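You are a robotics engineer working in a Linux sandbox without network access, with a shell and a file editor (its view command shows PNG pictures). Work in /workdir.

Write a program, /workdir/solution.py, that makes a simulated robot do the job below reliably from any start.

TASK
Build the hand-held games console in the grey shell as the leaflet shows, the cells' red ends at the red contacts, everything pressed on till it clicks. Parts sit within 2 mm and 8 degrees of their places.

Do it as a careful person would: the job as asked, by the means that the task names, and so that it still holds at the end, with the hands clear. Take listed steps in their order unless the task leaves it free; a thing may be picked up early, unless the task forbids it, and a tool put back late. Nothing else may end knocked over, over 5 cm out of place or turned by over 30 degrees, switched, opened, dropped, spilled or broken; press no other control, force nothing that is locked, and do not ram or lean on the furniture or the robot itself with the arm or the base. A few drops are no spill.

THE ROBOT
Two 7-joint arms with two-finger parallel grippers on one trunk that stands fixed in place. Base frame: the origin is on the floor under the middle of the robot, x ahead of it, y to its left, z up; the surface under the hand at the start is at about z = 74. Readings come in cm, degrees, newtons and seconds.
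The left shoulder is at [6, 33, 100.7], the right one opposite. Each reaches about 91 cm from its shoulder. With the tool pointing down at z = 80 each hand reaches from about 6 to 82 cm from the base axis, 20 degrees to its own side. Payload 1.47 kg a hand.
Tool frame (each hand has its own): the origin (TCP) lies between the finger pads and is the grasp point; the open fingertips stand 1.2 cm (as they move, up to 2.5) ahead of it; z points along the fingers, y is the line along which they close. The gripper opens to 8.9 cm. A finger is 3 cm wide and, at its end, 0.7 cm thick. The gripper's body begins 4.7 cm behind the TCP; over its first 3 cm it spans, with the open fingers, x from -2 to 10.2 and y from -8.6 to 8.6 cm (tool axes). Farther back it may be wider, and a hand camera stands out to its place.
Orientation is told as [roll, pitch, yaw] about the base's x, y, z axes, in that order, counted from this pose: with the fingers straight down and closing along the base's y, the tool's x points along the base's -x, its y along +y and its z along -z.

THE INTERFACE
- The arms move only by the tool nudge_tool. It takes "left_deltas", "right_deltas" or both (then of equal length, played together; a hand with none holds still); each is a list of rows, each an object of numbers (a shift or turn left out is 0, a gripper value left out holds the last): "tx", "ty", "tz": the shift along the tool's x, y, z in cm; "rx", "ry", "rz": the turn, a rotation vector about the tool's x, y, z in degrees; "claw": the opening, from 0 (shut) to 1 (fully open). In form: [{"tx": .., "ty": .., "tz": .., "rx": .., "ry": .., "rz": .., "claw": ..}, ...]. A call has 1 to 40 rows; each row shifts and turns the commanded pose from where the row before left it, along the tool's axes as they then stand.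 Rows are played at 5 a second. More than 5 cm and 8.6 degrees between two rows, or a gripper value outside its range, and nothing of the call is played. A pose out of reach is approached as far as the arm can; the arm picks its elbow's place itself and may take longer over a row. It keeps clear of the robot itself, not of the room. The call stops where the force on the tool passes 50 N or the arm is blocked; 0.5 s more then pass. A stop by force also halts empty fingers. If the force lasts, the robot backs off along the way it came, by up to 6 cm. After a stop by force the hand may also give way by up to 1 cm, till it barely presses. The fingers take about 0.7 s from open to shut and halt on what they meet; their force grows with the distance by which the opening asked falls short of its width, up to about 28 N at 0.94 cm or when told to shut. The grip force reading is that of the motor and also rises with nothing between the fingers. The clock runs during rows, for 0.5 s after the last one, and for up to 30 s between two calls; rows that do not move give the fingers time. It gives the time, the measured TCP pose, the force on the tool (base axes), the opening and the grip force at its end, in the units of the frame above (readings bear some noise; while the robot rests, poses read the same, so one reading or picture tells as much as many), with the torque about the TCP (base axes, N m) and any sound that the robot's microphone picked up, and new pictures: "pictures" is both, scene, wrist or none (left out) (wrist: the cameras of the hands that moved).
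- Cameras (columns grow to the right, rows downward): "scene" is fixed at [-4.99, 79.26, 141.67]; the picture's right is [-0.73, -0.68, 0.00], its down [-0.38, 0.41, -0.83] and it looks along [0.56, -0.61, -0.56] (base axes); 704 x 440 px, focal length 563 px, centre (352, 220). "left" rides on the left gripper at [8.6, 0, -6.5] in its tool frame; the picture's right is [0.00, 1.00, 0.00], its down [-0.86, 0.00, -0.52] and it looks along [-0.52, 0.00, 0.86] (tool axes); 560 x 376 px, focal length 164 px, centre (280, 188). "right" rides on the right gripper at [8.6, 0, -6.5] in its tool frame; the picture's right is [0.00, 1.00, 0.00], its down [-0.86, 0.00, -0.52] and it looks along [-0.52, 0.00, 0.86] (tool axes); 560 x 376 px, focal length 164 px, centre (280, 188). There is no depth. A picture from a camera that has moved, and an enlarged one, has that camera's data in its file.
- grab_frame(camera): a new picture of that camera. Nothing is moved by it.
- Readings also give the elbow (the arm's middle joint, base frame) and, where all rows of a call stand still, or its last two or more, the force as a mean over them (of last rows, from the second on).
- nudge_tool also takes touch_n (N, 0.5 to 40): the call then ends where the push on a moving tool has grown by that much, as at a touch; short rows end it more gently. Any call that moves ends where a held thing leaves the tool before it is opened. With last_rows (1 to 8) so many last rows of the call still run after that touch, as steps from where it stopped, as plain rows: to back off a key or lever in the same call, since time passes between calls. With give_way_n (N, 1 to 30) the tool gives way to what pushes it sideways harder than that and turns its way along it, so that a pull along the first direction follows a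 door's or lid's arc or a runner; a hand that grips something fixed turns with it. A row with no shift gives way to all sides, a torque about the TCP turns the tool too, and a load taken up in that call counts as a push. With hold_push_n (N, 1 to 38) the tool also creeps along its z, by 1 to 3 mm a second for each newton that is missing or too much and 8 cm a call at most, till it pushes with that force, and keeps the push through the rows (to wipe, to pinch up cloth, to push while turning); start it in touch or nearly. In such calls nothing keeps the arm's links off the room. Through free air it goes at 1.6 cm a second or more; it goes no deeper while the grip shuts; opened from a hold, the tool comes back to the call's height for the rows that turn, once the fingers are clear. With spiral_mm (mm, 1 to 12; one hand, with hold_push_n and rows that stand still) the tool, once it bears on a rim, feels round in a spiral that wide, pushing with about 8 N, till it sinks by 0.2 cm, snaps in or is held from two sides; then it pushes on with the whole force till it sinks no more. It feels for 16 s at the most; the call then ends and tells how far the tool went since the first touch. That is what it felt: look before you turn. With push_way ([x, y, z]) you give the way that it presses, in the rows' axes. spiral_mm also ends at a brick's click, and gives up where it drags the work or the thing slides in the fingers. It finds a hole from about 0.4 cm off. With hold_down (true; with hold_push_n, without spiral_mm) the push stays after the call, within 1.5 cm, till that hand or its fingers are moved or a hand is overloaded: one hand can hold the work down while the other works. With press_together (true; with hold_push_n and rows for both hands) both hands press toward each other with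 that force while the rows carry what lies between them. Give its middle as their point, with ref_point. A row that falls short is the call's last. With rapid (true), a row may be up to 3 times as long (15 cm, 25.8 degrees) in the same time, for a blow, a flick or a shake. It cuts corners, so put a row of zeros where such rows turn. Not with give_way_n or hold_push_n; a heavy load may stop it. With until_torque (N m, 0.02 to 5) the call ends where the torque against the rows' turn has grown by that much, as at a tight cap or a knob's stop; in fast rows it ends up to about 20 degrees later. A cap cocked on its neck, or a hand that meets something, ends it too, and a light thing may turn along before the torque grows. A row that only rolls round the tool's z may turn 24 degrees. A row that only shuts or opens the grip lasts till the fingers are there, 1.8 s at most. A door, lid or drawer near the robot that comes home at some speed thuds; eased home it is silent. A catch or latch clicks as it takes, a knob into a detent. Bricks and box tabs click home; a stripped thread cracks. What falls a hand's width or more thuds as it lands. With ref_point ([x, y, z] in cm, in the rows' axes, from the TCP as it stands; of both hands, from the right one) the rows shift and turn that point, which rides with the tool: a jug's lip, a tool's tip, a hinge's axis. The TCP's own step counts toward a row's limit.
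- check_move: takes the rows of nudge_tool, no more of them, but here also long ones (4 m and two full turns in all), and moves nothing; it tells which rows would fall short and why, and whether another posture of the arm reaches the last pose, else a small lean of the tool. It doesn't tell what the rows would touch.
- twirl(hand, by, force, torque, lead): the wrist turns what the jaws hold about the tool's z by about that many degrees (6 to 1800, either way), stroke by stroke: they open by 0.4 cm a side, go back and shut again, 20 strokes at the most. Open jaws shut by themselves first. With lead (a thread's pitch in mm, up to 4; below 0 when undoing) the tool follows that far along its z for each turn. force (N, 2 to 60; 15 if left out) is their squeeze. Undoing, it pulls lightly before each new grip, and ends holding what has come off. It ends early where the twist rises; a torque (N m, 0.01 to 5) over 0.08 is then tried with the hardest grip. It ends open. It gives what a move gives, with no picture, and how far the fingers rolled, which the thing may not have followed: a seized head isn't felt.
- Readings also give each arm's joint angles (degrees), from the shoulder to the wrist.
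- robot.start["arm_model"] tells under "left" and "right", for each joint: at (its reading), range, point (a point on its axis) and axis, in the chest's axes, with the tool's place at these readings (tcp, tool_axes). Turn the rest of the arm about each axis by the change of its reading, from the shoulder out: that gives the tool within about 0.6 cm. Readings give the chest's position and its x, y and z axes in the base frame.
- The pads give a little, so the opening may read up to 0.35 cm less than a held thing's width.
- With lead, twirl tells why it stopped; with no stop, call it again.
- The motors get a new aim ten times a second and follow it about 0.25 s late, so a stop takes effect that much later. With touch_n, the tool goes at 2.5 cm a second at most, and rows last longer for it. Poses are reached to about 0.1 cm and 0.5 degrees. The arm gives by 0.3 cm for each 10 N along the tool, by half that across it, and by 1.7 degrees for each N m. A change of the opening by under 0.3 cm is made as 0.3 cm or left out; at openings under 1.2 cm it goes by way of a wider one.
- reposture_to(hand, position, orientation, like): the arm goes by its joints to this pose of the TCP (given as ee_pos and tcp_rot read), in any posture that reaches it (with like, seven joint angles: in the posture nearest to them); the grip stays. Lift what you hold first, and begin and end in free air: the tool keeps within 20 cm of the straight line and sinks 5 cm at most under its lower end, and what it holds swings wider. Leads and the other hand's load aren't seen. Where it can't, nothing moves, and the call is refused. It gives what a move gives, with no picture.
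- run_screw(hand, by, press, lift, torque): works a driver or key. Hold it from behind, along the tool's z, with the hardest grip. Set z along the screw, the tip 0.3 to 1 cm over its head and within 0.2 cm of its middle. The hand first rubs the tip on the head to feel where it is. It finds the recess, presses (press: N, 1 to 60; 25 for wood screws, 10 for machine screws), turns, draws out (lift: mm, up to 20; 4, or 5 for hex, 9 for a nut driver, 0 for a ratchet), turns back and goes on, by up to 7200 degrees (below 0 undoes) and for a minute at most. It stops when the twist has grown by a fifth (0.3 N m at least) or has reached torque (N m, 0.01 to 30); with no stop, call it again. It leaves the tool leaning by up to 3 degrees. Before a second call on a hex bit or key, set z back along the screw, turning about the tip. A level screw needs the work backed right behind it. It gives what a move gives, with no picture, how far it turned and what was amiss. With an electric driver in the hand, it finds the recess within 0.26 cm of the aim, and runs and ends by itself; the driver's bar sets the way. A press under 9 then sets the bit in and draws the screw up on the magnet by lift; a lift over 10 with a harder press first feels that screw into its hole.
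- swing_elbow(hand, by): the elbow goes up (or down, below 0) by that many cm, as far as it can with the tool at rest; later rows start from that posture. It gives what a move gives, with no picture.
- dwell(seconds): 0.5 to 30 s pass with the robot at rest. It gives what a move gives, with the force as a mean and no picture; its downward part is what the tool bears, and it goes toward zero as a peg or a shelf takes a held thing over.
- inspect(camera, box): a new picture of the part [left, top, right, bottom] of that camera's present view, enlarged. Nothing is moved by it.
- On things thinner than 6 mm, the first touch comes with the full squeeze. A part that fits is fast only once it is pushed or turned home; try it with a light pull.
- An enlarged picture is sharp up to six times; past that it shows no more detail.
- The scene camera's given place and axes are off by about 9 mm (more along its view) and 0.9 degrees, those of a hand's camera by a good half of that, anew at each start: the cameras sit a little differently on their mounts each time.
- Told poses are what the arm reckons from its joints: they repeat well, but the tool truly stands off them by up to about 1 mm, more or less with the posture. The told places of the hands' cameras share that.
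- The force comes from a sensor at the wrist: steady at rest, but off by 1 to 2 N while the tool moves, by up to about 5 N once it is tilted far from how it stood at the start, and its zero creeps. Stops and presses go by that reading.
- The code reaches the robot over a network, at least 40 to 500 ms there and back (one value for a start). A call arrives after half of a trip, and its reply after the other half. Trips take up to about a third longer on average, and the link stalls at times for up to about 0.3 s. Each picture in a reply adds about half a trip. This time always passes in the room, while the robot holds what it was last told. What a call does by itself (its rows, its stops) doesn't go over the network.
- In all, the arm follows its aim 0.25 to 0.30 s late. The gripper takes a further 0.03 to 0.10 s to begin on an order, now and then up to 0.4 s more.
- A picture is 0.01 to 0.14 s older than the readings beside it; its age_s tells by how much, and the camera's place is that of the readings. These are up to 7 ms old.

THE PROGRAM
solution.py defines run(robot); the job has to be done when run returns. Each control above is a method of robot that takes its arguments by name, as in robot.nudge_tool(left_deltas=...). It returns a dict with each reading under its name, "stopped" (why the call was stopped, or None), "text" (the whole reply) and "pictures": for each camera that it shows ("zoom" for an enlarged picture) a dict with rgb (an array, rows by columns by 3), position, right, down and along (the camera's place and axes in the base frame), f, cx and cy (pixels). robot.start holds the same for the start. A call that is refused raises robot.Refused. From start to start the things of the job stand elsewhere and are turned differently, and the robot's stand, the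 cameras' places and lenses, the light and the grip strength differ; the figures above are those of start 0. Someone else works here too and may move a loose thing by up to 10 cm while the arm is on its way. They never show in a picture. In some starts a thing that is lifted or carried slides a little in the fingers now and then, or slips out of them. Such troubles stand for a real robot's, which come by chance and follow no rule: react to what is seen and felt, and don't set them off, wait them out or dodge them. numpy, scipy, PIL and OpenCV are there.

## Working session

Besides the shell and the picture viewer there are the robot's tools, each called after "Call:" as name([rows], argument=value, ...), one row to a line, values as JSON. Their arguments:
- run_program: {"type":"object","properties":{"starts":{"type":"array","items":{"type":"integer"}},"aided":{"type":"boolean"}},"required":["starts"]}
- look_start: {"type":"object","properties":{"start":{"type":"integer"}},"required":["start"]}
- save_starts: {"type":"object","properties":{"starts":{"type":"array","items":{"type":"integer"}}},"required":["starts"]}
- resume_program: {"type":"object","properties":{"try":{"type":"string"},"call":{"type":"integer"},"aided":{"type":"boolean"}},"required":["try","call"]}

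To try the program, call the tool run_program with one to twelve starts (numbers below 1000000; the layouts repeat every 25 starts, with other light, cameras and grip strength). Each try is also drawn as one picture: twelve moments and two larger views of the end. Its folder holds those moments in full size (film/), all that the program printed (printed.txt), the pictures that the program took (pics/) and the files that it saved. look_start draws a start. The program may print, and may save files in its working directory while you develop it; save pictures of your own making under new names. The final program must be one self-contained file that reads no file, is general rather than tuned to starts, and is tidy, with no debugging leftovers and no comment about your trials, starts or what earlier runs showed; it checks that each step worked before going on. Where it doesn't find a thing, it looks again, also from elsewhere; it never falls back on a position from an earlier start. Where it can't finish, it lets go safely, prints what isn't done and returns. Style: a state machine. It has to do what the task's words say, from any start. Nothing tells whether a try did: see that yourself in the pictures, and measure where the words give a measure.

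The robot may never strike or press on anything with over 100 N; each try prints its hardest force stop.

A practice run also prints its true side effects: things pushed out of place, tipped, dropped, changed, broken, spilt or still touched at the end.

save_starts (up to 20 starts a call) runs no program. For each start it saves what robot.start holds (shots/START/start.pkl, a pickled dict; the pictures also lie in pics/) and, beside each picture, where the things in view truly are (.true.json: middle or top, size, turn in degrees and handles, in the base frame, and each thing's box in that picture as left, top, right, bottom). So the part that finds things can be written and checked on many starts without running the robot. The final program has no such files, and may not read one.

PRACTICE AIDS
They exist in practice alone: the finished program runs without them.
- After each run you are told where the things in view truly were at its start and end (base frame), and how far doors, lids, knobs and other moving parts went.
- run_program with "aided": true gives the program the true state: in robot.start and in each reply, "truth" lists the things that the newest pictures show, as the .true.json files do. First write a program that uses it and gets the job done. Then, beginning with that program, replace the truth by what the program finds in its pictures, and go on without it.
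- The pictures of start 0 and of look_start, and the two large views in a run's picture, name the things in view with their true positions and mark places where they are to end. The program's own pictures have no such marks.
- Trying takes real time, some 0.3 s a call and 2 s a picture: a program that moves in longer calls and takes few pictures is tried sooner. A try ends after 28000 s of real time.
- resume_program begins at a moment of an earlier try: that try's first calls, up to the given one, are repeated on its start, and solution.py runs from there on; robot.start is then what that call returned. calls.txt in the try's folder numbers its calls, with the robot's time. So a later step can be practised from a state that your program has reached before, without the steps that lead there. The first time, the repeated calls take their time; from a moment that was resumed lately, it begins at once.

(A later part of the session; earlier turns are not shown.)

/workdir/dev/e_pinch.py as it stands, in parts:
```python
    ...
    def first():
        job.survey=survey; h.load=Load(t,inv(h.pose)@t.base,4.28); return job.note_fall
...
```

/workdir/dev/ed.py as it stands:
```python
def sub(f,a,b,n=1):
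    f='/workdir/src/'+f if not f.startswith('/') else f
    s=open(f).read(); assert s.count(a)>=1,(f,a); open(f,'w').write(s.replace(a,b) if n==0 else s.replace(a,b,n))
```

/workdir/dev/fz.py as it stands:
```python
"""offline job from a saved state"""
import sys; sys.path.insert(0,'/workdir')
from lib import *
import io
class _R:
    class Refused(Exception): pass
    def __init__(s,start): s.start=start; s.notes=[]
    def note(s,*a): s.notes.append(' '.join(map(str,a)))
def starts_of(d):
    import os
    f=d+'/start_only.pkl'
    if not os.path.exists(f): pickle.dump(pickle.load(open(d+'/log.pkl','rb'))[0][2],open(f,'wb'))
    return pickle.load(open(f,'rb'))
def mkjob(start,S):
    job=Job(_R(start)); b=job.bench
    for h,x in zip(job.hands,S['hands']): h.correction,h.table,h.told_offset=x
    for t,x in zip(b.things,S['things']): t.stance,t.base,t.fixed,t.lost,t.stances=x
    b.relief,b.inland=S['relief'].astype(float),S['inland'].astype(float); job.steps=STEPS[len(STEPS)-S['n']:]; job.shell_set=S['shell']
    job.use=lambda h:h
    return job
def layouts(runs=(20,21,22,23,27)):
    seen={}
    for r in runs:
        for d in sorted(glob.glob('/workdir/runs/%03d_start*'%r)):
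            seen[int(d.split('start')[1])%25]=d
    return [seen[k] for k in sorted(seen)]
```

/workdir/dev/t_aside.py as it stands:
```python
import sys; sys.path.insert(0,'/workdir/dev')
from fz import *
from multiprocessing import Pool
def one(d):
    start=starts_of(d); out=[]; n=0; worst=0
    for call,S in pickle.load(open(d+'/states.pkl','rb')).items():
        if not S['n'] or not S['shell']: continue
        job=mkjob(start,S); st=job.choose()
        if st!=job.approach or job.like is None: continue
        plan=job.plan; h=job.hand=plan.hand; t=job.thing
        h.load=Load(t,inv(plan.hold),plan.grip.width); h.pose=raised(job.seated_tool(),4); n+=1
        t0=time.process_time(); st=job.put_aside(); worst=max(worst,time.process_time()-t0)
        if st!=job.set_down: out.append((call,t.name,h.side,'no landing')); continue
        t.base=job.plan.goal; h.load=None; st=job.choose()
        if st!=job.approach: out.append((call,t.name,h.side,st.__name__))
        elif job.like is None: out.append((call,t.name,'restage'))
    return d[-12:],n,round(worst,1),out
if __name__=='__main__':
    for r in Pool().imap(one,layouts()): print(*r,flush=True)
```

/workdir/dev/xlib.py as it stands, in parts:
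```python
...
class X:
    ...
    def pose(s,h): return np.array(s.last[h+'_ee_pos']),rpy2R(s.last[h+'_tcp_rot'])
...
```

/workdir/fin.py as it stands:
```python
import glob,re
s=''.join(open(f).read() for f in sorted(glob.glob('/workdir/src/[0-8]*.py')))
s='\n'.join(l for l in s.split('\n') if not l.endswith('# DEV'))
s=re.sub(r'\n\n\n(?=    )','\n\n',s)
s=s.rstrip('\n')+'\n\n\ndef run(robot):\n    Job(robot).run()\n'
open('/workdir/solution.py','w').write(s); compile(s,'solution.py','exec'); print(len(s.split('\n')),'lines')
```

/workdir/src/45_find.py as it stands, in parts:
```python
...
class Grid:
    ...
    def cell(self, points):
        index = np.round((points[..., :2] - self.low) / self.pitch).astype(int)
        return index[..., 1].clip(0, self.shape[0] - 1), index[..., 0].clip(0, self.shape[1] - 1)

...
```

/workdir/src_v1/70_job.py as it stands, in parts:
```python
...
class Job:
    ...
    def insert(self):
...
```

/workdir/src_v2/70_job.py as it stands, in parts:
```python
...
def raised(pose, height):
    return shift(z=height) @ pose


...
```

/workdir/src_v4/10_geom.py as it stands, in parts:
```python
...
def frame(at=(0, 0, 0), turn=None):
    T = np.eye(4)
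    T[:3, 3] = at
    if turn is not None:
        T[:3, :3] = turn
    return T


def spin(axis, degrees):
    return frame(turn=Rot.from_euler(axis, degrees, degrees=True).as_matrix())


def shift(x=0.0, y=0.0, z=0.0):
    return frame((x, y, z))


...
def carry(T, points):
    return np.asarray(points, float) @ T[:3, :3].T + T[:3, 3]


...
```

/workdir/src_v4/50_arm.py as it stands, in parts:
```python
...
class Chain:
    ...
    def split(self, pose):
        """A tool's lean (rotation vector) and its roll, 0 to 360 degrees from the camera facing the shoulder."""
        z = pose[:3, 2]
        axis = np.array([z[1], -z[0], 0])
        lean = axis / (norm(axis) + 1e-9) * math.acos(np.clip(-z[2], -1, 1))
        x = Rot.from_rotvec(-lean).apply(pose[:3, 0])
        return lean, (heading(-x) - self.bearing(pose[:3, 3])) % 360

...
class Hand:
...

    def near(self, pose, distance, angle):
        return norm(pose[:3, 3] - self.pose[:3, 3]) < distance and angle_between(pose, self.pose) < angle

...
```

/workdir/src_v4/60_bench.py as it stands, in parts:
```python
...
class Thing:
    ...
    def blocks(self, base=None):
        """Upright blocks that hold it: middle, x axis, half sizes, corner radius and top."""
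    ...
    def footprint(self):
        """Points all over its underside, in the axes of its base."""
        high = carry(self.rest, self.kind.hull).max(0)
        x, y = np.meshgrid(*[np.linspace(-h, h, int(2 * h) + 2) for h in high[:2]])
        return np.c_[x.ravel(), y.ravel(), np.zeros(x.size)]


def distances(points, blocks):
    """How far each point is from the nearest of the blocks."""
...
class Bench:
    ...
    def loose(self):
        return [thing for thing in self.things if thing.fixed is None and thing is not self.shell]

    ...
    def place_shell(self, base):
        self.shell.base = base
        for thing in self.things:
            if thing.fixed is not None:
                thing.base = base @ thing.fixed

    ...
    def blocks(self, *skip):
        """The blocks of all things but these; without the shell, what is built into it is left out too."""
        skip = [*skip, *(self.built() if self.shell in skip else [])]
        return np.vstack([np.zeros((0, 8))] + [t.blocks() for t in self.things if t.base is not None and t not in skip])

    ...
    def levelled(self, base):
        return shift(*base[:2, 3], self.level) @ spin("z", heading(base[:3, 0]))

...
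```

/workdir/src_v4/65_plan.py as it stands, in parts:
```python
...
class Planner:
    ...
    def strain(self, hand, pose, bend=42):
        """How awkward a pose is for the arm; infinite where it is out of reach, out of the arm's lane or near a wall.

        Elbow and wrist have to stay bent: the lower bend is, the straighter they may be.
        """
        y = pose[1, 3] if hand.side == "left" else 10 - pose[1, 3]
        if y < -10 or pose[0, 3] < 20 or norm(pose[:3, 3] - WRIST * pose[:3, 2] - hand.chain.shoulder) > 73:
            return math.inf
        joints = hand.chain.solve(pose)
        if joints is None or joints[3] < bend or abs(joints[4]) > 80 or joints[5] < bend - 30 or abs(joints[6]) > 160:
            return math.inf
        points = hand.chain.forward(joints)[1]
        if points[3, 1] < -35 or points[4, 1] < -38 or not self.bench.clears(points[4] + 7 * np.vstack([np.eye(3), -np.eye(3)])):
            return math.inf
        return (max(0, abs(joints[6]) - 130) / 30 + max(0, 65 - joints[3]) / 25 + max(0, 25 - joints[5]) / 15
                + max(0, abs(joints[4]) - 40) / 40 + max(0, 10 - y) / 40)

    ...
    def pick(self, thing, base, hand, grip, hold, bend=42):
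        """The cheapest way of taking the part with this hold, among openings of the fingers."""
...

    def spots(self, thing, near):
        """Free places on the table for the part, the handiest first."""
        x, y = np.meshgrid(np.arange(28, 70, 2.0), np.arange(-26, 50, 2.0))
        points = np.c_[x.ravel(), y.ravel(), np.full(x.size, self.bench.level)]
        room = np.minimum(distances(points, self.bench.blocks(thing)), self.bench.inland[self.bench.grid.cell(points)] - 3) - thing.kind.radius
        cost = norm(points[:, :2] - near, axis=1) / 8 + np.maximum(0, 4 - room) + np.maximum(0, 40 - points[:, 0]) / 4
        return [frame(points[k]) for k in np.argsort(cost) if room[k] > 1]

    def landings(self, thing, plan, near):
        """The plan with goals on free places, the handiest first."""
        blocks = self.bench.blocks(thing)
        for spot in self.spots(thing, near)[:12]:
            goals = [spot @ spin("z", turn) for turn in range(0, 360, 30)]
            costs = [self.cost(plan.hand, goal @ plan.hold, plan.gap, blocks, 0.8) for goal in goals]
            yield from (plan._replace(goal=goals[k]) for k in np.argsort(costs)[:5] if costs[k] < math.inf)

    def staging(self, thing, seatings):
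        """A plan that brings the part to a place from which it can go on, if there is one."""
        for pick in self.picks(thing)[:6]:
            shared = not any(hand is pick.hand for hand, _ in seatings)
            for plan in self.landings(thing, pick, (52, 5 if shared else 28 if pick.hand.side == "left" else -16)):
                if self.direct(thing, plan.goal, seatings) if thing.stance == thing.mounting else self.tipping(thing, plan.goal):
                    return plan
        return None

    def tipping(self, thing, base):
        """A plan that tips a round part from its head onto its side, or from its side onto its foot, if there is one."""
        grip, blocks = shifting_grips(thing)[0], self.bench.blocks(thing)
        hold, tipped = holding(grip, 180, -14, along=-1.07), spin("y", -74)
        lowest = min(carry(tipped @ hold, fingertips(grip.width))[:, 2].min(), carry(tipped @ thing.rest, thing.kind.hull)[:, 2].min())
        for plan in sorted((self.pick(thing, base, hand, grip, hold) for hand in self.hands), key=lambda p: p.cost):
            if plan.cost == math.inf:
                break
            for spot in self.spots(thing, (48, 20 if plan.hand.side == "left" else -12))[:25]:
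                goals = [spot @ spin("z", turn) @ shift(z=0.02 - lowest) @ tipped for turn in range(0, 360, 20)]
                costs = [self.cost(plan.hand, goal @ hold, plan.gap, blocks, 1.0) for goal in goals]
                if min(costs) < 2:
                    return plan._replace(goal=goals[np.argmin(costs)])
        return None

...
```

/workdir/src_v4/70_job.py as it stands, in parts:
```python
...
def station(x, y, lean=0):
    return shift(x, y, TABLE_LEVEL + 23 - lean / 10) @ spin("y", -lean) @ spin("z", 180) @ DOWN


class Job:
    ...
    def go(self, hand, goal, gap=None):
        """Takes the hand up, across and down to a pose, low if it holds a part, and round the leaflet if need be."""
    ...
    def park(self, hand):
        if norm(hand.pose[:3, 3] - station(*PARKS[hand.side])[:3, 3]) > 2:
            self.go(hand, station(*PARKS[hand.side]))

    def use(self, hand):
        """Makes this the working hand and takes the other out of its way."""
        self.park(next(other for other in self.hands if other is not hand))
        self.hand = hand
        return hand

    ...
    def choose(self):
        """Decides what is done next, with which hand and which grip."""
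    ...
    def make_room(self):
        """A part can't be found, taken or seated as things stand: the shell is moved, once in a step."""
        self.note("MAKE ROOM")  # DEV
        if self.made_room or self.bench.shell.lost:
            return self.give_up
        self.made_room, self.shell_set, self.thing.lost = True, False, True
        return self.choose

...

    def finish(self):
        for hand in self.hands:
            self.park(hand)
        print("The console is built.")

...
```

```bash
cd /workdir && cat > /tmp/e.py <<'EOF'
import sys; sys.path.insert(0,'dev')
from ed import sub
sub('50_arm.py','''    def near(self, pose, distance, angle):''','''    def lane(self, y):
        """How far this is from the place beyond which the hand doesn't cross over to the other's side."""
        return y + 10 if self.side == "left" else 20 - y

    def near(self, pose, distance, angle):''')
sub('65_plan.py','''        y = pose[1, 3] if hand.side == "left" else 10 - pose[1, 3]
        if y < -10 or pose''','''        lane = hand.lane(pose[1, 3])
        if lane < 0 or pose''')
sub('65_plan.py','max(0, 10 - y) / 40','max(0, 20 - lane) / 40')
sub('65_plan.py','''    def spots(self, thing, near):
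        """Free places on the table for the part, the handiest first."""''','''    def spots(self, thing, hand, near):
        """Free places on the table for the part within this hand's reach, the handiest first."""''')
sub('65_plan.py','''        return [frame(points[k]) for k in np.argsort(cost) if room[k] > 1]''','''        usable = (room > 1) & (hand.lane(points[:, 1]) > 1) & (norm((points - hand.chain.shoulder)[:, :2], axis=1) < 72)
        return [frame(points[k]) for k in np.argsort(cost) if usable[k]]''')
sub('65_plan.py','for spot in self.spots(thing, near)[:12]:','for spot in self.spots(thing, plan.hand, near)[:100]:')
sub('65_plan.py','''            for plan in self.landings(thing, pick, (52, 5 if shared else 28 if pick.hand.side == "left" else -16)):''','''            near = 52, 5 if shared else 28 if pick.hand.side == "left" else -16
            for plan in itertools.islice(self.landings(thing, pick, near), 60):''')
sub('65_plan.py','self.spots(thing, (48, 20','self.spots(thing, plan.hand, (48, 20')
EOF
python /tmp/e.py && OMP_NUM_THREADS=1 OPENBLAS_NUM_THREADS=1 python dev/t_aside.py; cat dev/t_plan.py | head -50
```

```text
/022_start50 18 0.5 []
/023_start76 17 0.5 []
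/022_start52 15 0.5 []
/022_start53 16 0.5 []
/023_start79 15 0.7 []
/023_start55 15 0.5 []
/023_start81 16 0.4 []
/023_start57 15 0.5 []
/023_start58 14 0.5 []
/023_start62 14 0.5 []
/023_start63 18 0.4 []
/023_start64 16 0.6 []
/023_start65 17 0.4 []
/023_start66 15 0.8 []
/023_start67 23 0.7 []
/027_start21 16 0.5 []
from lib import *
import os
class R:
    def note(s,*a): pass
def bench_of(s):
    f='/tmp/bench%d.pkl'%s; b=Bench(74); V,T=survey_views(s)
    for i,v in enumerate(V): v.table=table_hue(V[2 if i<3 else 3])
    if not os.path.exists(f):
        b.find(V,b.things); pickle.dump([(t.stance,t.base) for t in b.things],open(f,'wb'))
    for t,(a,c) in zip(b.things,pickle.load(open(f,'rb'))): t.stance,t.base,t.lost=a,c,c is None
    b.chart(V); r=R(); r.start=pickle.load(open(f'shots/{s}/start.pkl','rb'))
    return b,[Hand(r,'right'),Hand(r,'left')]
def desc(p,t): 
    T=t.base@p.hold; return '%s c%.1f lean%.0f/%.0f'%(p.hand.side[0],p.cost,math.degrees(math.acos(min(1,-T[2,2]))),math.degrees(math.asin(abs(T[2,1]))))
def sequence(P,b,t,seat):
    S=P.seatings(t,seat); o=t.name+':'
    for k in range(4):
        if t.stance==t.mounting and (p:=P.direct(t,t.base,S)): o+=' '+p.hand.side[0]+'%.1f'%p.cost; break
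        if t.stance!=t.mounting and (p:=P.tipping(t,t.base)): o+=' tip(%s)'%desc(p,t); t.stance='upright'; t.base=shift(*p.goal[:2,3],74); continue
        if (p:=cheapest([P.staging(t,S),P.raking(t)])): o+=' %s(%s)'%('stage' if p.grip else 'RAKE',desc(p,t)); t.base=p.goal; continue
        o+=' FAIL seatings%d'%len(S); break
    return o
if __name__=='__main__':
  for s in map(int,sys.argv[1:]):
    b,H=bench_of(s); P=Planner(b,H); t0=time.time(); out=[str([t.name for t in b.things if t.lost])]
    p=P.shell_plan(); out.append('shell '+desc(p,b.shell)+' ->%.0f,%.0f y%.0f'%(*p.goal[:2,3],heading(p.goal[:3,0]))); b.place_shell(p.goal)
    for st in STEPS:
        t=[t for t in b.loose() if t.name==st.kind][0]; seat=b.named(st.parent).base@st.seat
        out.append(sequence(P,b,t,seat)); t.fixed=inv(b.shell.base)@seat; t.base=seat; t.stance=t.mounting
    print(s,'%.0fs'%(time.time()-t0),'; '.join(out))
```

```bash
cd /workdir && cat > dev/t_drop.py <<'EOF'
import sys; sys.path.insert(0,'/workdir/dev')
from fz import *
from multiprocessing import Pool
def play(job,t,log):
    b=job.bench
    for k in range(9):
        st=job.choose()
        if st==job.make_room:
            log.append('room'); st=job.make_room()
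            if st==job.give_up: return False
            t.lost=False; continue
        if st==job.search: log.append('search?'); return None
        if st!=job.approach: log.append(st.__name__); return None
        p,u=job.plan,job.thing
        if job.like is not None:
            return True
        if u is b.shell: b.place_shell(p.goal); job.shell_set=True; log.append('shell'); continue
        if p.goal[2,2]<0.9:
            log.append('tip'); u.stance='lying' if u.stance=='inverted' else 'upright'; u.base=b.levelled(p.goal); continue
        log.append('stage' if p.grip else 'drag'); u.base=b.levelled(p.goal)
    return False
def case(start,S,seed):
    rng=np.random.default_rng(seed); job=mkjob(start,S); b=job.bench; st=job.choose()
    if st!=job.approach or job.thing is b.shell: return
    t,plan=job.thing,job.plan; a,z=t.base[:3,3].copy(),plan.goal[:3,3]; mover=rng.random()<0.3
    for _ in range(200):
        if mover: p=a[:2]+rng.uniform(3,10)*np.array([f(u) for u in [rng.uniform(0,7)] for f in (np.cos,np.sin)])
        else: p=(a+rng.random()*(z-a))[:2]+rng.normal(0,2.0,2); t.stance=rng.choice(list(t.kind.stances))
        t.base=shift(*p,74)@spin('z',rng.uniform(0,360)); pts=carry(t.base,t.footprint())
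        if distances(pts,b.blocks(t)).min()>(1.0 if mover else 0.05) and b.inland[b.grid.cell(pts)].min()>0.5: break
    else: return
    t.stances=list(t.kind.stances)
    if t.name in('cell','cap'):
        for o in b.loose():
            if o is not t and o.name==t.name: o.name='x'+o.name
    info=(t.name,str(t.stance),'mover' if mover else 'drop',t.base[:2,3].round(1).tolist(),'gap %.1f'%distances(pts,b.blocks(t)).min())
    return job,t,info
def one(d):
    start=starts_of(d); out=[]; n=0
    for call,S in pickle.load(open(d+'/states.pkl','rb')).items():
        if not S['n'] or not S['shell']: continue
        for k in range(K0,K1):
            seed=call*100+k+100000*int(d.split('start')[1]); c=case(start,S,seed)
            if not c: continue
            job,t,info=c; log=[]; n+=1; ok=play(job,t,log)
            if not ok or 'room' in log: out.append((d[-11:],call,seed,ok,info,log))
    return n,out
if __name__=='__main__':
    K0,K1=map(int,sys.argv[1:3]); N=0
    for n,out in Pool().imap(one,layouts()):
        N+=n
        for o in out: print(*o,flush=True)
    print('cases',N)
EOF
time OMP_NUM_THREADS=1 OPENBLAS_NUM_THREADS=1 python dev/t_drop.py 0 2
```

```text
022_start50 460 5046000 True ('cap', 'inverted', 'drop', [43.9, 5.2], 'gap 0.1') ['room', 'shell', 'stage', 'tip', 'tip']
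022_start50 460 5046001 True ('cap', 'lying', 'drop', [39.2, 2.3], 'gap 0.1') ['room', 'shell', 'tip']
023_start81 221 8122100 True ('yellow', 'lying', 'drop', [44.4, 9.8], 'gap 0.4') ['room', 'shell', 'tip']
023_start62 275 6227501 True ('orange', 'upright', 'drop', [46.1, 16.2], 'gap 1.2') ['room', 'shell']
cases 664
real	9m36.871s
user	18m2.298s
sys	0m1.013s
```

```bash
cd /workdir && cat > /tmp/e.py <<'EOF'
import sys; sys.path.insert(0,'dev')
from ed import sub
sub('70_job.py','''    def finish(self):
        for hand in self.hands:
            self.park(hand)
''','''    def finish(self):
        """Leaves the right hand at the side and the left one high above the table."""
        self.go(self.use(self.hands[1]), raised(station(44, 10), 9))
''')
EOF
python /tmp/e.py && python fin.py && rm -rf src_v5 && cp -r src src_v5 && cp solution.py fallback_v5.py
```

```text
1779 lines
```

Call:
run_program(starts=[43,44,45,46,47,48,49,69,71,73,74,96])

```text
start 43: the program ran to its end; ended at 650 s after 397 calls; force stops 0; side effects: none; picture: runs/028_start43/film.png
truly, at the start (base frame, cm): grey console shell middle [70.4, 13.2, 75.4], turned 82.0 degrees; green main board middle [76.9, 35.4, 74.4], turned -83.0 degrees; white key board middle [49.8, 13.1, 75.3], turned 115.0 degrees; purple key board middle [38.1, 5.2, 75.3], turned -119.0 degrees; teal lithium cell middle [60.6, 55.2, 74.9], turned 137.0 degrees; teal lithium cell middle [58.8, 29.4, 75.3], turned -92.0 degrees; blue computer module middle [57.6, -5.4, 74.7], turned 33.0 degrees; black direction pad middle [68.9, 35.6, 74.9], turned 167.0 degrees; red button middle [57.2, 10.7, 74.7], turned 161.0 degrees; yellow button middle [83.1, -10.9, 74.7], turned 76.0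 degrees; orange grip cover middle [47.8, 28.1, 75.0], turned 53.0 degrees; cream grip cover middle [68.2, -28.2, 75.0], turned -152.0 degrees; black screen cover middle [69.9, -9.2, 75.0], turned -8.0 degrees; grey thumb cap middle [53.2, 3.5, 74.8], turned 112.0 degrees; grey thumb cap middle [60.8, 19.5, 74.8], turned 145.0 degrees; cream cell rest middle [58.8, 31.6, 74.5], turned -92.0 degrees
truly, at the end (base frame, cm): grey console shell middle [41.9, -5.8, 75.4], turned -1.0 degrees; green main board middle [41.9, -4.1, 76.7], turned -1.0 degrees; white key board middle [33.4, -5.6, 77.6], turned -1.0 degrees; purple key board middle [50.3, -5.9, 77.6], turned -1.0 degrees; teal lithium cell middle [33.4, -5.7, 75.2], turned -2.0 degrees; teal lithium cell middle [50.4, -6.0, 75.2], turned -1.0 degrees; blue computer module middle [41.9, -4.1, 77.2], turned -1.0 degrees; black direction pad middle [33.4, -7.2, 77.7], turned 89.0 degrees; red button middle [51.2, -6.6, 77.7], turned -25.0 degrees; yellow button middle [49.4, -8.0, 77.7], turned -4.0 degrees; orange grip cover middle [33.4, -5.7, 77.3], turned -1.0 degrees; cream grip cover middle [50.4, -6.0, 77.3], turned -1.0 degrees; black screen cover middle [41.9, -4.1, 77.3], turned -1.0 degrees; grey thumb cap middle [33.4, -3.4, 79.1], turned 125.0 degrees; grey thumb cap middle [50.4, -3.7, 79.1], turned 113.0 degrees; cream cell rest middle [58.8, 31.6, 74.5], turned -92.0 degrees
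The console is built.

start 44: the program ran to its end; ended at 718 s after 459 calls; force stops 0; side effects: none; picture: runs/028_start44/film.png
truly, at the start (base frame, cm): grey console shell middle [66.0, 6.6, 75.4], turned -99.0 degrees; green main board middle [63.8, 44.5, 74.4], turned 35.0 degrees; white key board middle [67.5, 27.6, 75.3], turned -21.0 degrees; purple key board middle [36.2, 9.5, 75.3], turned -34.0 degrees; teal lithium cell middle [46.6, 32.7, 75.3], turned -69.0 degrees; teal lithium cell middle [56.5, 23.2, 74.9], turned 138.0 degrees; blue computer module middle [50.1, 1.7, 74.7], turned -40.0 degrees; black direction pad middle [77.2, 43.1, 74.9], turned 179.0 degrees; red button middle [75.6, -7.6, 74.7], turned 68.0 degrees; yellow button middle [75.1, 6.7, 74.7], turned -101.0 degrees; orange grip cover middle [42.2, 44.4, 75.0], turned 158.0 degrees; cream grip cover middle [48.6, -8.6, 75.0], turned 48.0 degrees; black screen cover middle [66.0, -23.4, 75.0], turned 143.0 degrees; grey thumb cap middle [76.1, 17.3, 74.8], turned -168.0 degrees; grey thumb cap middle [52.3, 8.0, 74.8], turned -93.0 degrees; cream cell rest middle [47.4, 30.6, 74.5], turned -69.0 degrees
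truly, at the end (base frame, cm): grey console shell middle [62.8, 3.6, 75.4], turned -91.0 degrees; green main board middle [64.5, 3.5, 76.7], turned -91.0 degrees; white key board middle [62.9, 12.1, 77.6], turned -91.0 degrees; purple key board middle [62.6, -4.9, 77.6], turned -91.0 degrees; teal lithium cell middle [62.9, 12.1, 75.2], turned -90.0 degrees; teal lithium cell middle [62.7, -4.9, 75.2], turned -92.0 degrees; blue computer module middle [64.5, 3.5, 77.2], turned -91.0 degrees; black direction pad middle [61.3, 12.1, 77.7], turned 88.0 degrees; red button middle [61.9, -5.8, 77.7], turned -149.0 degrees; yellow button middle [60.5, -4.0, 77.7], turned 170.0 degrees; orange grip cover middle [62.9, 12.1, 77.3], turned -90.0 degrees; cream grip cover middle [62.7, -4.9, 77.3], turned -91.0 degrees; black screen cover middle [64.5, 3.5, 77.3], turned -91.0 degrees; grey thumb cap middle [64.8, -5.0, 79.1], turned -140.0 degrees; grey thumb cap middle [65.1, 12.0, 79.1], turned -93.0 degrees; cream cell rest middle [47.4, 30.7, 74.5], turned -69.0 degrees
The console is built.

start 45: the program ran to its end; ended at 695 s after 452 calls; force stops 0; side effects: none; picture: runs/028_start45/film.png
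truly, at the start (base frame, cm): grey console shell middle [63.8, 8.5, 75.4], turned 80.0 degrees; green main board middle [70.0, 29.0, 74.4], turned 45.0 degrees; white key board middle [78.6, 40.3, 75.3], turned -50.0 degrees; purple key board middle [85.4, -17.1, 75.3], turned -165.0 degrees; teal lithium cell middle [42.3, 44.1, 74.9], turned 161.0 degrees; teal lithium cell middle [40.6, 27.8, 74.9], turned 4.0 degrees; blue computer module middle [74.3, -29.7, 74.7], turned 12.0 degrees; black direction pad middle [49.1, 24.8, 74.9], turned 99.0 degrees; red button middle [61.5, -15.0, 74.7], turned 162.0 degrees; yellow button middle [48.8, 2.0, 74.7], turned 57.0 degrees; orange grip cover middle [56.3, 55.1, 75.0], turned -100.0 degrees; cream grip cover middle [60.8, -27.4, 75.0], turned -92.0 degrees; black screen cover middle [70.7, -10.7, 75.0], turned -94.0 degrees; grey thumb cap middle [51.0, 13.5, 74.8], turned 117.0 degrees; grey thumb cap middle [73.7, 7.7, 74.8], turned 88.0 degrees; cream cell rest middle [58.8, 42.0, 74.5], turned -90.0 degrees
truly, at the end (base frame, cm): grey console shell middle [39.5, 4.5, 75.4], turned 90.0 degrees; green main board middle [37.9, 4.5, 76.7], turned 90.0 degrees; white key board middle [39.5, -3.9, 77.6], turned 90.0 degrees; purple key board middle [39.5, 13.0, 77.6], turned 90.0 degrees; teal lithium cell middle [39.5, -4.0, 75.2], turned 90.0 degrees; teal lithium cell middle [39.5, 13.0, 75.2], turned 91.0 degrees; blue computer module middle [37.9, 4.5, 77.2], turned 90.0 degrees; black direction pad middle [41.1, -3.9, 77.7], turned 89.0 degrees; red button middle [40.2, 13.9, 77.7], turned -8.0 degrees; yellow button middle [41.6, 12.1, 77.7], turned -2.0 degrees; orange grip cover middle [39.5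, -4.0, 77.3], turned 90.0 degrees; cream grip cover middle [39.5, 13.0, 77.3], turned 90.0 degrees; black screen cover middle [37.8, 4.5, 77.3], turned -90.0 degrees; grey thumb cap middle [37.3, -4.0, 79.1], turned 117.0 degrees; grey thumb cap middle [37.3, 13.0, 79.1], turned 148.0 degrees
The console is built.

start 46: the program ran to its end; ended at 667 s after 416 calls; force stops 0; side effects: none; picture: runs/028_start46/film.png
truly, at the start (base frame, cm): grey console shell middle [54.7, 16.5, 75.4], turned -13.0 degrees; green main board middle [40.9, 35.1, 74.4], turned -149.0 degrees; white key board middle [68.1, 31.9, 75.3], turned -136.0 degrees; purple key board middle [36.5, 2.9, 75.3], turned 51.0 degrees; teal lithium cell middle [54.9, 37.9, 75.3], turned -58.0 degrees; teal lithium cell middle [35.1, 22.9, 74.9], turned 124.0 degrees; blue computer module middle [44.4, -26.7, 74.7], turned -21.0 degrees; black direction pad middle [65.6, 43.7, 74.9], turned -31.0 degrees; red button middle [67.1, -32.1, 74.7], turned 28.0 degrees; yellow button middle [71.4, 2.4, 74.7], turned 130.0 degrees; orange grip cover middle [83.8, 38.7, 75.0], turned 80.0 degrees; cream grip cover middle [63.0, -19.9, 75.0], turned -61.0 degrees; black screen cover middle [57.8, 0.8, 75.0], turned 8.0 degrees; grey thumb cap middle [70.7, 10.4, 74.8], turned 146.0 degrees; grey thumb cap middle [48.7, -12.2, 74.8], turned -137.0 degrees; cream cell rest middle [56.1, 36.0, 74.5], turned -58.0 degrees
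truly, at the end (base frame, cm): grey console shell middle [47.9, 13.9, 75.4], turned 0.0 degrees; green main board middle [47.9, 15.6, 76.7], turned 0.0 degrees; white key board middle [39.4, 13.9, 77.6], turned 0.0 degrees; purple key board middle [56.3, 13.9, 77.6], turned 0.0 degrees; teal lithium cell middle [39.4, 13.9, 75.2], turned 0.0 degrees; teal lithium cell middle [56.4, 13.9, 75.2], turned 1.0 degrees; blue computer module middle [47.9, 15.6, 77.2], turned 0.0 degrees; black direction pad middle [39.4, 12.3, 77.7], turned -90.0 degrees; red button middle [57.2, 13.2, 77.7], turned -94.0 degrees; yellow button middle [55.4, 11.8, 77.7], turned 29.0 degrees; orange grip cover middle [39.4, 13.9, 77.3], turned 0.0 degrees; cream grip cover middle [56.4, 13.9, 77.3], turned 0.0 degrees; black screen cover middle [47.9, 15.6, 77.3], turned 0.0 degrees; grey thumb cap middle [39.4, 16.1, 79.1], turned 146.0 degrees; grey thumb cap middle [56.3, 16.1, 79.1], turned -122.0 degrees; cream cell rest middle [56.1, 36.0, 74.5], turned -58.0 degrees
The console is built.

start 47: the program ran to its end; ended at 804 s after 418 calls; force stops 0; side effects: none; picture: runs/028_start47/film.png
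truly, at the start (base frame, cm): grey console shell middle [56.3, 11.5, 75.4], turned 95.0 degrees; green main board middle [36.2, 26.6, 74.4], turned -115.0 degrees; white key board middle [71.3, 19.6, 75.3], turned -75.0 degrees; purple key board middle [51.7, -20.8, 75.3], turned 156.0 degrees; teal lithium cell middle [48.0, 44.4, 74.9], turned -138.0 degrees; teal lithium cell middle [58.0, 35.2, 75.3], turned -61.0 degrees; blue computer module middle [45.6, -8.6, 74.7], turned 108.0 degrees; black direction pad middle [69.4, 45.8, 74.9], turned -70.0 degrees; red button middle [42.5, 13.6, 74.7], turned -158.0 degrees; yellow button middle [71.3, 7.5, 74.7], turned 47.0 degrees; orange grip cover middle [68.8, 38.2, 75.0], turned 77.0 degrees; cream grip cover middle [64.2, -25.4, 75.0], turned -65.0 degrees; black screen cover middle [61.7, -8.4, 75.0], turned 99.0 degrees; grey thumb cap middle [55.5, 53.5, 74.8], turned 127.0 degrees; grey thumb cap middle [83.4, -20.9, 74.8], turned 70.0 degrees; cream cell rest middle [56.9, 37.1, 74.5], turned -61.0 degrees
truly, at the end (base frame, cm): grey console shell middle [47.4, 3.6, 75.4], turned 11.0 degrees; green main board middle [47.1, 5.2, 76.7], turned 11.0 degrees; white key board middle [39.0, 2.0, 77.6], turned 10.0 degrees; purple key board middle [55.7, 5.1, 77.6], turned 11.0 degrees; teal lithium cell middle [39.1, 2.0, 75.2], turned 11.0 degrees; teal lithium cell middle [55.8, 5.1, 75.2], turned 10.0 degrees; blue computer module middle [47.1, 5.2, 77.2], turned 11.0 degrees; black direction pad middle [39.3, 0.5, 77.7], turned -80.0 degrees; red button middle [56.8, 4.6, 77.7], turned 10.0 degrees; yellow button middle [55.2, 2.9, 77.7], turned -20.0 degrees; orange grip cover middle [39.1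, 2.0, 77.3], turned 10.0 degrees; cream grip cover middle [55.8, 5.1, 77.3], turned 10.0 degrees; black screen cover middle [47.1, 5.2, 77.3], turned -169.0 degrees; grey thumb cap middle [38.6, 4.2, 79.1], turned 62.0 degrees; grey thumb cap middle [55.3, 7.3, 79.1], turned 81.0 degrees; cream cell rest middle [56.9, 37.1, 74.5], turned -61.0 degrees
The console is built.

start 48: the program ran to its end; ended at 536 s after 268 calls; force stops 0; side effects: none; picture: runs/028_start48/film.png
truly, at the start (base frame, cm): grey console shell middle [67.9, 13.8, 75.4], turned -89.0 degrees; green main board middle [78.5, 26.3, 74.4], turned -102.0 degrees; white key board middle [53.4, 19.9, 75.3], turned 134.0 degrees; purple key board middle [55.2, -10.7, 75.3], turned -43.0 degrees; teal lithium cell middle [55.9, 51.4, 74.9], turned -54.0 degrees; teal lithium cell middle [45.2, 33.1, 74.9], turned 44.0 degrees; blue computer module middle [53.1, -22.2, 74.7], turned 52.0 degrees; black direction pad middle [70.9, 47.5, 74.9], turned 94.0 degrees; red button middle [52.7, 9.3, 74.7], turned 137.0 degrees; yellow button middle [65.0, -26.8, 74.7], turned 51.0 degrees; orange grip cover middle [83.7, 41.0, 75.0], turned 92.0 degrees; cream grip cover middle [69.3, -4.9, 75.0], turned 169.0 degrees; black screen cover middle [42.3, -1.9, 75.0], turned 165.0 degrees; grey thumb cap middle [54.2, 1.3, 74.8], turned -49.0 degrees; grey thumb cap middle [73.3, -14.9, 74.8], turned -139.0 degrees; cream cell rest middle [58.8, 42.0, 74.5], turned -90.0 degrees
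truly, at the end (base frame, cm): grey console shell middle [38.0, 8.9, 75.4], turned 1.0 degrees; green main board middle [82.2, 26.6, 74.4], turned -90.0 degrees; white key board middle [53.4, 19.9, 75.3], turned 134.0 degrees; purple key board middle [55.2, -10.7, 75.3], turned -43.0 degrees; teal lithium cell middle [46.5, 8.9, 75.2], turned 0.0 degrees; teal lithium cell middle [29.5, 8.8, 75.2], turned 0.0 degrees; blue computer module middle [53.1, -22.2, 74.7], turned 52.0 degrees; black direction pad middle [70.9, 47.5, 74.9], turned 94.0 degrees; red button middle [52.7, 9.3, 74.7], turned 137.0 degrees; yellow button middle [65.0, -26.8, 74.7], turned 51.0 degrees; orange grip cover middle [83.7, 41.0, 75.0], turned 92.0 degrees; cream grip cover middle [69.3, -4.9, 75.0], turned 169.0 degrees; black screen cover middle [42.3, -1.9, 75.0], turned 165.0 degrees; grey thumb cap middle [54.2, 1.3, 74.8], turned -49.0 degrees; grey thumb cap middle [73.3, -14.9, 74.8], turned -139.0 degrees; cream cell rest middle [58.8, 42.0, 74.5], turned -90.0 degrees
Not done: main board, computer module, white key board, purple key board, yellow button, red button, direction pad, orange grip cover, cream grip cover, screen cover, left thumb cap, right thumb cap

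start 49: the program ran to its end; ended at 727 s after 449 calls; force stops 0; side effects: none; picture: runs/028_start49/film.png
truly, at the start (base frame, cm): grey console shell middle [63.0, 11.4, 75.4], turned -91.0 degrees; green main board middle [74.6, 33.7, 74.4], turned 72.0 degrees; white key board middle [50.0, -0.2, 75.3], turned 75.0 degrees; purple key board middle [51.9, -12.5, 75.3], turned -179.0 degrees; teal lithium cell middle [63.5, 54.7, 74.9], turned -117.0 degrees; teal lithium cell middle [40.0, 37.8, 74.9], turned 21.0 degrees; blue computer module middle [64.2, -4.3, 74.7], turned 105.0 degrees; black direction pad middle [57.5, 30.0, 74.9], turned -46.0 degrees; red button middle [70.6, 2.2, 74.7], turned -83.0 degrees; yellow button middle [70.0, -11.8, 74.7], turned -15.0 degrees; orange grip cover middle [76.5, 56.4, 75.0], turned 44.0 degrees; cream grip cover middle [61.1, -20.0, 75.0], turned 69.0 degrees; black screen cover middle [77.9, -22.9, 75.0], turned 131.0 degrees; grey thumb cap middle [78.1, 16.2, 74.8], turned -68.0 degrees; grey thumb cap middle [77.7, 9.0, 74.8], turned -42.0 degrees; cream cell rest middle [58.8, 42.0, 74.5], turned -90.0 degrees
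truly, at the end (base frame, cm): grey console shell middle [43.0, 10.8, 75.4], turned -159.0 degrees; green main board middle [43.5, 9.3, 76.7], turned -159.0 degrees; white key board middle [50.9, 13.8, 77.6], turned -159.0 degrees; purple key board middle [35.0, 7.8, 77.6], turned -159.0 degrees; teal lithium cell middle [50.9, 13.8, 75.2], turned -159.0 degrees; teal lithium cell middle [35.0, 7.8, 75.2], turned -159.0 degrees; blue computer module middle [43.5, 9.3, 77.2], turned -159.0 degrees; black direction pad middle [50.3, 15.3, 77.7], turned -68.0 degrees; red button middle [34.0, 8.2, 77.7], turned 140.0 degrees; yellow button middle [35.1, 10.1, 77.7], turned 110.0 degrees; orange grip cover middle [50.9, 13.8, 77.3], turned -159.0 degrees; cream grip cover middle [35.0, 7.8, 77.3], turned -159.0 degrees; black screen cover middle [43.6, 9.3, 77.3], turned -159.0 degrees; grey thumb cap middle [35.8, 5.8, 79.1], turned 162.0 degrees; grey thumb cap middle [51.7, 11.7, 79.1], turned -127.0 degrees
The console is built.

start 69: the program ran to its end; ended at 730 s after 473 calls; force stops 0; side effects: none; picture: runs/028_start69/film.png
truly, at the start (base frame, cm): grey console shell middle [66.0, 6.6, 75.4], turned -99.0 degrees; green main board middle [63.8, 44.5, 74.4], turned 35.0 degrees; white key board middle [67.5, 27.6, 75.3], turned -21.0 degrees; purple key board middle [36.2, 9.5, 75.3], turned -34.0 degrees; teal lithium cell middle [46.6, 32.7, 75.3], turned -69.0 degrees; teal lithium cell middle [56.5, 23.2, 74.9], turned 138.0 degrees; blue computer module middle [50.1, 1.7, 74.7], turned -40.0 degrees; black direction pad middle [77.2, 43.1, 74.9], turned 179.0 degrees; red button middle [75.6, -7.6, 74.7],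 turned 68.0 degrees; yellow button middle [75.1, 6.7, 74.7], turned -101.0 degrees; orange grip cover middle [42.2, 44.4, 75.0], turned 158.0 degrees; cream grip cover middle [48.6, -8.6, 75.0], turned 48.0 degrees; black screen cover middle [66.0, -23.4, 75.0], turned 143.0 degrees; grey thumb cap middle [76.1, 17.3, 74.8], turned -168.0 degrees; grey thumb cap middle [52.3, 8.0, 74.8], turned -93.0 degrees; cream cell rest middle [47.4, 30.6, 74.5], turned -69.0 degrees
truly, at the end (base frame, cm): grey console shell middle [63.4, 3.4, 75.4], turned -89.0 degrees; green main board middle [65.1, 3.4, 76.7], turned -89.0 degrees; white key board middle [63.2, 11.9, 77.6], turned -89.0 degrees; purple key board middle [63.5, -5.1, 77.6], turned -89.0 degrees; teal lithium cell middle [63.2, 11.9, 75.2], turned -89.0 degrees; teal lithium cell middle [63.5, -5.1, 75.2], turned -90.0 degrees; blue computer module middle [65.1, 3.4, 77.2], turned -89.0 degrees; black direction pad middle [61.6, 11.9, 77.7], turned -179.0 degrees; yellow button middle [61.3, -4.2, 77.7], turned 105.0 degrees; orange grip cover middle [63.2, 11.9, 77.3], turned -89.0 degrees; cream grip cover middle [63.5, -5.1, 77.3], turned -89.0 degrees; black screen cover middle [65.1, 3.4, 77.3], turned 91.0 degrees; grey thumb cap middle [65.7, -5.0, 79.1], turned -153.0 degrees; grey thumb cap middle [65.4, 11.9, 79.1], turned -92.0 degrees; cream cell rest middle [47.4, 30.6, 74.5], turned -69.0 degrees
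The console is built.

start 71: the program ran to its end; ended at 648 s after 424 calls; force stops 0; side effects: none; picture: runs/028_start71/film.png
truly, at the start (base frame, cm): grey console shell middle [54.7, 16.5, 75.4], turned -13.0 degrees; green main board middle [40.9, 35.1, 74.4], turned -149.0 degrees; white key board middle [68.1, 31.9, 75.3], turned -136.0 degrees; purple key board middle [36.5, 2.9, 75.3], turned 51.0 degrees; teal lithium cell middle [54.9, 37.9, 75.3], turned -58.0 degrees; teal lithium cell middle [35.1, 22.9, 74.9], turned 124.0 degrees; blue computer module middle [44.4, -26.7, 74.7], turned -21.0 degrees; black direction pad middle [65.7, 43.7, 74.9], turned -31.0 degrees; red button middle [67.1, -32.1, 74.7], turned 28.0 degrees; yellow button middle [71.4, 2.4, 74.7], turned 130.0 degrees; orange grip cover middle [83.8, 38.6, 75.0], turned 80.0 degrees; cream grip cover middle [63.0, -19.9, 75.0], turned -61.0 degrees; black screen cover middle [57.8, 0.8, 75.0], turned 8.0 degrees; grey thumb cap middle [70.7, 10.4, 74.8], turned 146.0 degrees; grey thumb cap middle [48.7, -12.2, 74.8], turned -137.0 degrees; cream cell rest middle [56.1, 36.0, 74.5], turned -58.0 degrees
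truly, at the end (base frame, cm): grey console shell middle [46.9, 13.5, 75.4], turned 2.0 degrees; green main board middle [46.8, 15.1, 76.7], turned 2.0 degrees; white key board middle [38.4, 13.2, 77.6], turned 2.0 degrees; purple key board middle [55.4, 13.7, 77.6], turned 2.0 degrees; teal lithium cell middle [38.4, 13.1, 75.2], turned 2.0 degrees; teal lithium cell middle [55.4, 13.8, 75.2], turned 2.0 degrees; blue computer module middle [46.8, 15.1, 77.2], turned 2.0 degrees; black direction pad middle [38.5, 11.6, 77.7], turned -89.0 degrees; red button middle [56.3, 13.1, 77.7], turned 117.0 degrees; yellow button middle [54.6, 11.6, 77.7], turned 42.0 degrees; orange grip cover middle [38.4, 13.1, 77.3], turned 2.0 degrees; cream grip cover middle [55.4, 13.8, 77.3], turned 2.0 degrees; black screen cover middle [46.9, 15.2, 77.3], turned 2.0 degrees; grey thumb cap middle [38.4, 15.4, 79.1], turned 148.0 degrees; grey thumb cap middle [55.3, 15.9, 79.1], turned -114.0 degrees; cream cell rest middle [56.1, 36.0, 74.5], turned -58.0 degrees
The console is built.

start 73: the program ran to its end; ended at 1284 s after 628 calls; force stops 0; side effects: none; picture: runs/028_start73/film.png
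truly, at the start (base frame, cm): grey console shell middle [67.9, 13.8, 75.4], turned -89.0 degrees; green main board middle [78.5, 26.3, 74.4], turned -102.0 degrees; white key board middle [53.4, 19.9, 75.3], turned 134.0 degrees; purple key board middle [55.2, -10.7, 75.3], turned -43.0 degrees; teal lithium cell middle [55.9, 51.4, 74.9], turned -54.0 degrees; teal lithium cell middle [45.2, 33.1, 74.9], turned 44.0 degrees; blue computer module middle [53.1, -22.2, 74.7], turned 52.0 degrees; black direction pad middle [70.9, 47.5, 74.9], turned 94.0 degrees; red button middle [52.7, 9.3, 74.7], turned 137.0 degrees; yellow button middle [65.0, -26.8, 74.7], turned 51.0 degrees; orange grip cover middle [83.7, 41.0, 75.0], turned 92.0 degrees; cream grip cover middle [69.3, -4.9, 75.0], turned 169.0 degrees; black screen cover middle [42.3, -1.9, 75.0], turned 165.0 degrees; grey thumb cap middle [54.2, 1.3, 74.8], turned -49.0 degrees; grey thumb cap middle [73.3, -14.9, 74.8], turned -139.0 degrees; cream cell rest middle [58.8, 42.0, 74.5], turned -90.0 degrees
truly, at the end (base frame, cm): grey console shell middle [39.5, 9.4, 75.4], turned 1.0 degrees; green main board middle [39.5, 11.1, 76.7], turned 1.0 degrees; white key board middle [31.0, 9.2, 77.6], turned 1.0 degrees; purple key board middle [48.0, 9.5, 77.6], turned 1.0 degrees; teal lithium cell middle [48.0, 9.5, 75.2], turned 1.0 degrees; teal lithium cell middle [31.0, 9.2, 75.2], turned 0.0 degrees; blue computer module middle [39.5, 11.1, 77.2], turned 1.0 degrees; black direction pad middle [31.1, 7.6, 77.7], turned 1.0 degrees; red button middle [48.9, 8.8, 77.7], turned 25.0 degrees; yellow button middle [47.1, 7.4, 77.7], turned 101.0 degrees; orange grip cover middle [31.0, 9.2, 77.3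], turned 1.0 degrees; cream grip cover middle [48.0, 9.5, 77.3], turned 1.0 degrees; black screen cover middle [39.5, 11.1, 77.3], turned -179.0 degrees; grey thumb cap middle [31.0, 11.4, 79.1], turned -63.0 degrees; grey thumb cap middle [47.9, 11.7, 79.1], turned -109.0 degrees
The console is built.

start 74: the program ran to its end; ended at 879 s after 473 calls; force stops 0; side effects: none; picture: runs/028_start74/film.png
truly, at the start (base frame, cm): grey console shell middle [63.0, 11.4, 75.4], turned -91.0 degrees; green main board middle [74.6, 33.7, 74.4], turned 72.0 degrees; white key board middle [50.0, -0.2, 75.3], turned 75.0 degrees; purple key board middle [51.9, -12.5, 75.3], turned -179.0 degrees; teal lithium cell middle [63.5, 54.7, 74.9], turned -117.0 degrees; teal lithium cell middle [40.0, 37.8, 74.9], turned 21.0 degrees; blue computer module middle [64.2, -4.3, 74.7], turned 105.0 degrees; black direction pad middle [57.5, 30.0, 74.9], turned -46.0 degrees; red button middle [70.6, 2.2, 74.7], turned -83.0 degrees; yellow button middle [70.0, -11.8, 74.7], turned -15.0 degrees; orange grip cover middle [76.5, 56.4, 75.0], turned 44.0 degrees; cream grip cover middle [61.1, -20.0, 75.0], turned 69.0 degrees; black screen cover middle [77.9, -22.9, 75.0], turned 131.0 degrees; grey thumb cap middle [78.1, 16.2, 74.8], turned -68.0 degrees; grey thumb cap middle [77.7, 9.0, 74.8], turned -42.0 degrees
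truly, at the end (base frame, cm): grey console shell middle [42.9, 11.0, 75.4], turned -160.0 degrees; green main board middle [43.5, 9.4, 76.7], turned -160.0 degrees; white key board middle [50.8, 13.9, 77.6], turned -160.0 degrees; purple key board middle [34.9, 8.2, 77.6], turned -161.0 degrees; teal lithium cell middle [50.9, 13.9, 75.2], turned -160.0 degrees; teal lithium cell middle [34.9, 8.2, 75.2], turned -160.0 degrees; blue computer module middle [43.5, 9.4, 77.2], turned -160.0 degrees; black direction pad middle [50.3, 15.4, 77.7], turned -70.0 degrees; yellow button middle [35.0, 10.4, 77.7], turned 81.0 degrees; orange grip cover middle [50.9, 13.9, 77.3], turned -160.0 degrees; cream grip cover middle [34.9, 8.2, 77.3], turned -160.0 degrees; black screen cover middle [43.4, 9.4, 77.3], turned -160.0 degrees; grey thumb cap middle [35.6, 6.1, 79.1], turned 161.0 degrees; grey thumb cap middle [51.6, 11.8, 79.1], turned -112.0 degrees
The console is built.

start 96: the program ran to its end; ended at 659 s after 390 calls; force stops 0; side effects: none; picture: runs/028_start96/film.png
truly, at the start (base frame, cm): grey console shell middle [54.7, 16.5, 75.4], turned -13.0 degrees; green main board middle [40.9, 35.1, 74.4], turned -149.0 degrees; white key board middle [68.1, 31.9, 75.3], turned -136.0 degrees; purple key board middle [36.5, 2.9, 75.3], turned 51.0 degrees; teal lithium cell middle [54.9, 37.9, 75.3], turned -58.0 degrees; teal lithium cell middle [35.1, 22.9, 74.9], turned 124.0 degrees; blue computer module middle [44.4, -26.7, 74.7], turned -21.0 degrees; black direction pad middle [65.7, 43.7, 74.9], turned -31.0 degrees; red button middle [67.1, -32.1, 74.7], turned 28.0 degrees; yellow button middle [71.4, 2.4,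 74.7], turned 130.0 degrees; orange grip cover middle [83.8, 38.6, 75.0], turned 80.0 degrees; cream grip cover middle [63.0, -19.9, 75.0], turned -61.0 degrees; black screen cover middle [57.8, 0.8, 75.0], turned 8.0 degrees; grey thumb cap middle [70.7, 10.4, 74.8], turned 146.0 degrees; grey thumb cap middle [48.7, -12.2, 74.8], turned -137.0 degrees; cream cell rest middle [56.1, 36.0, 74.5], turned -58.0 degrees
truly, at the end (base frame, cm): grey console shell middle [46.8, 14.4, 75.4], turned 2.0 degrees; green main board middle [46.7, 16.1, 76.7], turned 2.0 degrees; white key board middle [38.3, 14.2, 77.6], turned 2.0 degrees; purple key board middle [55.3, 14.7, 77.6], turned 2.0 degrees; teal lithium cell middle [38.3, 14.2, 75.2], turned 1.0 degrees; teal lithium cell middle [55.3, 14.7, 75.2], turned 2.0 degrees; blue computer module middle [46.7, 16.1, 77.2], turned 2.0 degrees; black direction pad middle [38.3, 12.6, 77.7], turned -88.0 degrees; red button middle [56.2, 14.0, 77.7], turned 143.0 degrees; yellow button middle [54.4, 12.6, 77.7], turned -24.0 degrees; orange grip cover middle [38.3, 14.2, 77.3], turned 2.0 degrees; cream grip cover middle [55.3, 14.7, 77.3], turned 1.0 degrees; black screen cover middle [46.8, 16.1, 77.3], turned 2.0 degrees; grey thumb cap middle [38.2, 16.4, 79.1], turned 147.0 degrees; grey thumb cap middle [55.2, 16.9, 79.1], turned -138.0 degrees; cream cell rest middle [56.1, 36.0, 74.5], turned -58.0 degrees
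The console is built.
```

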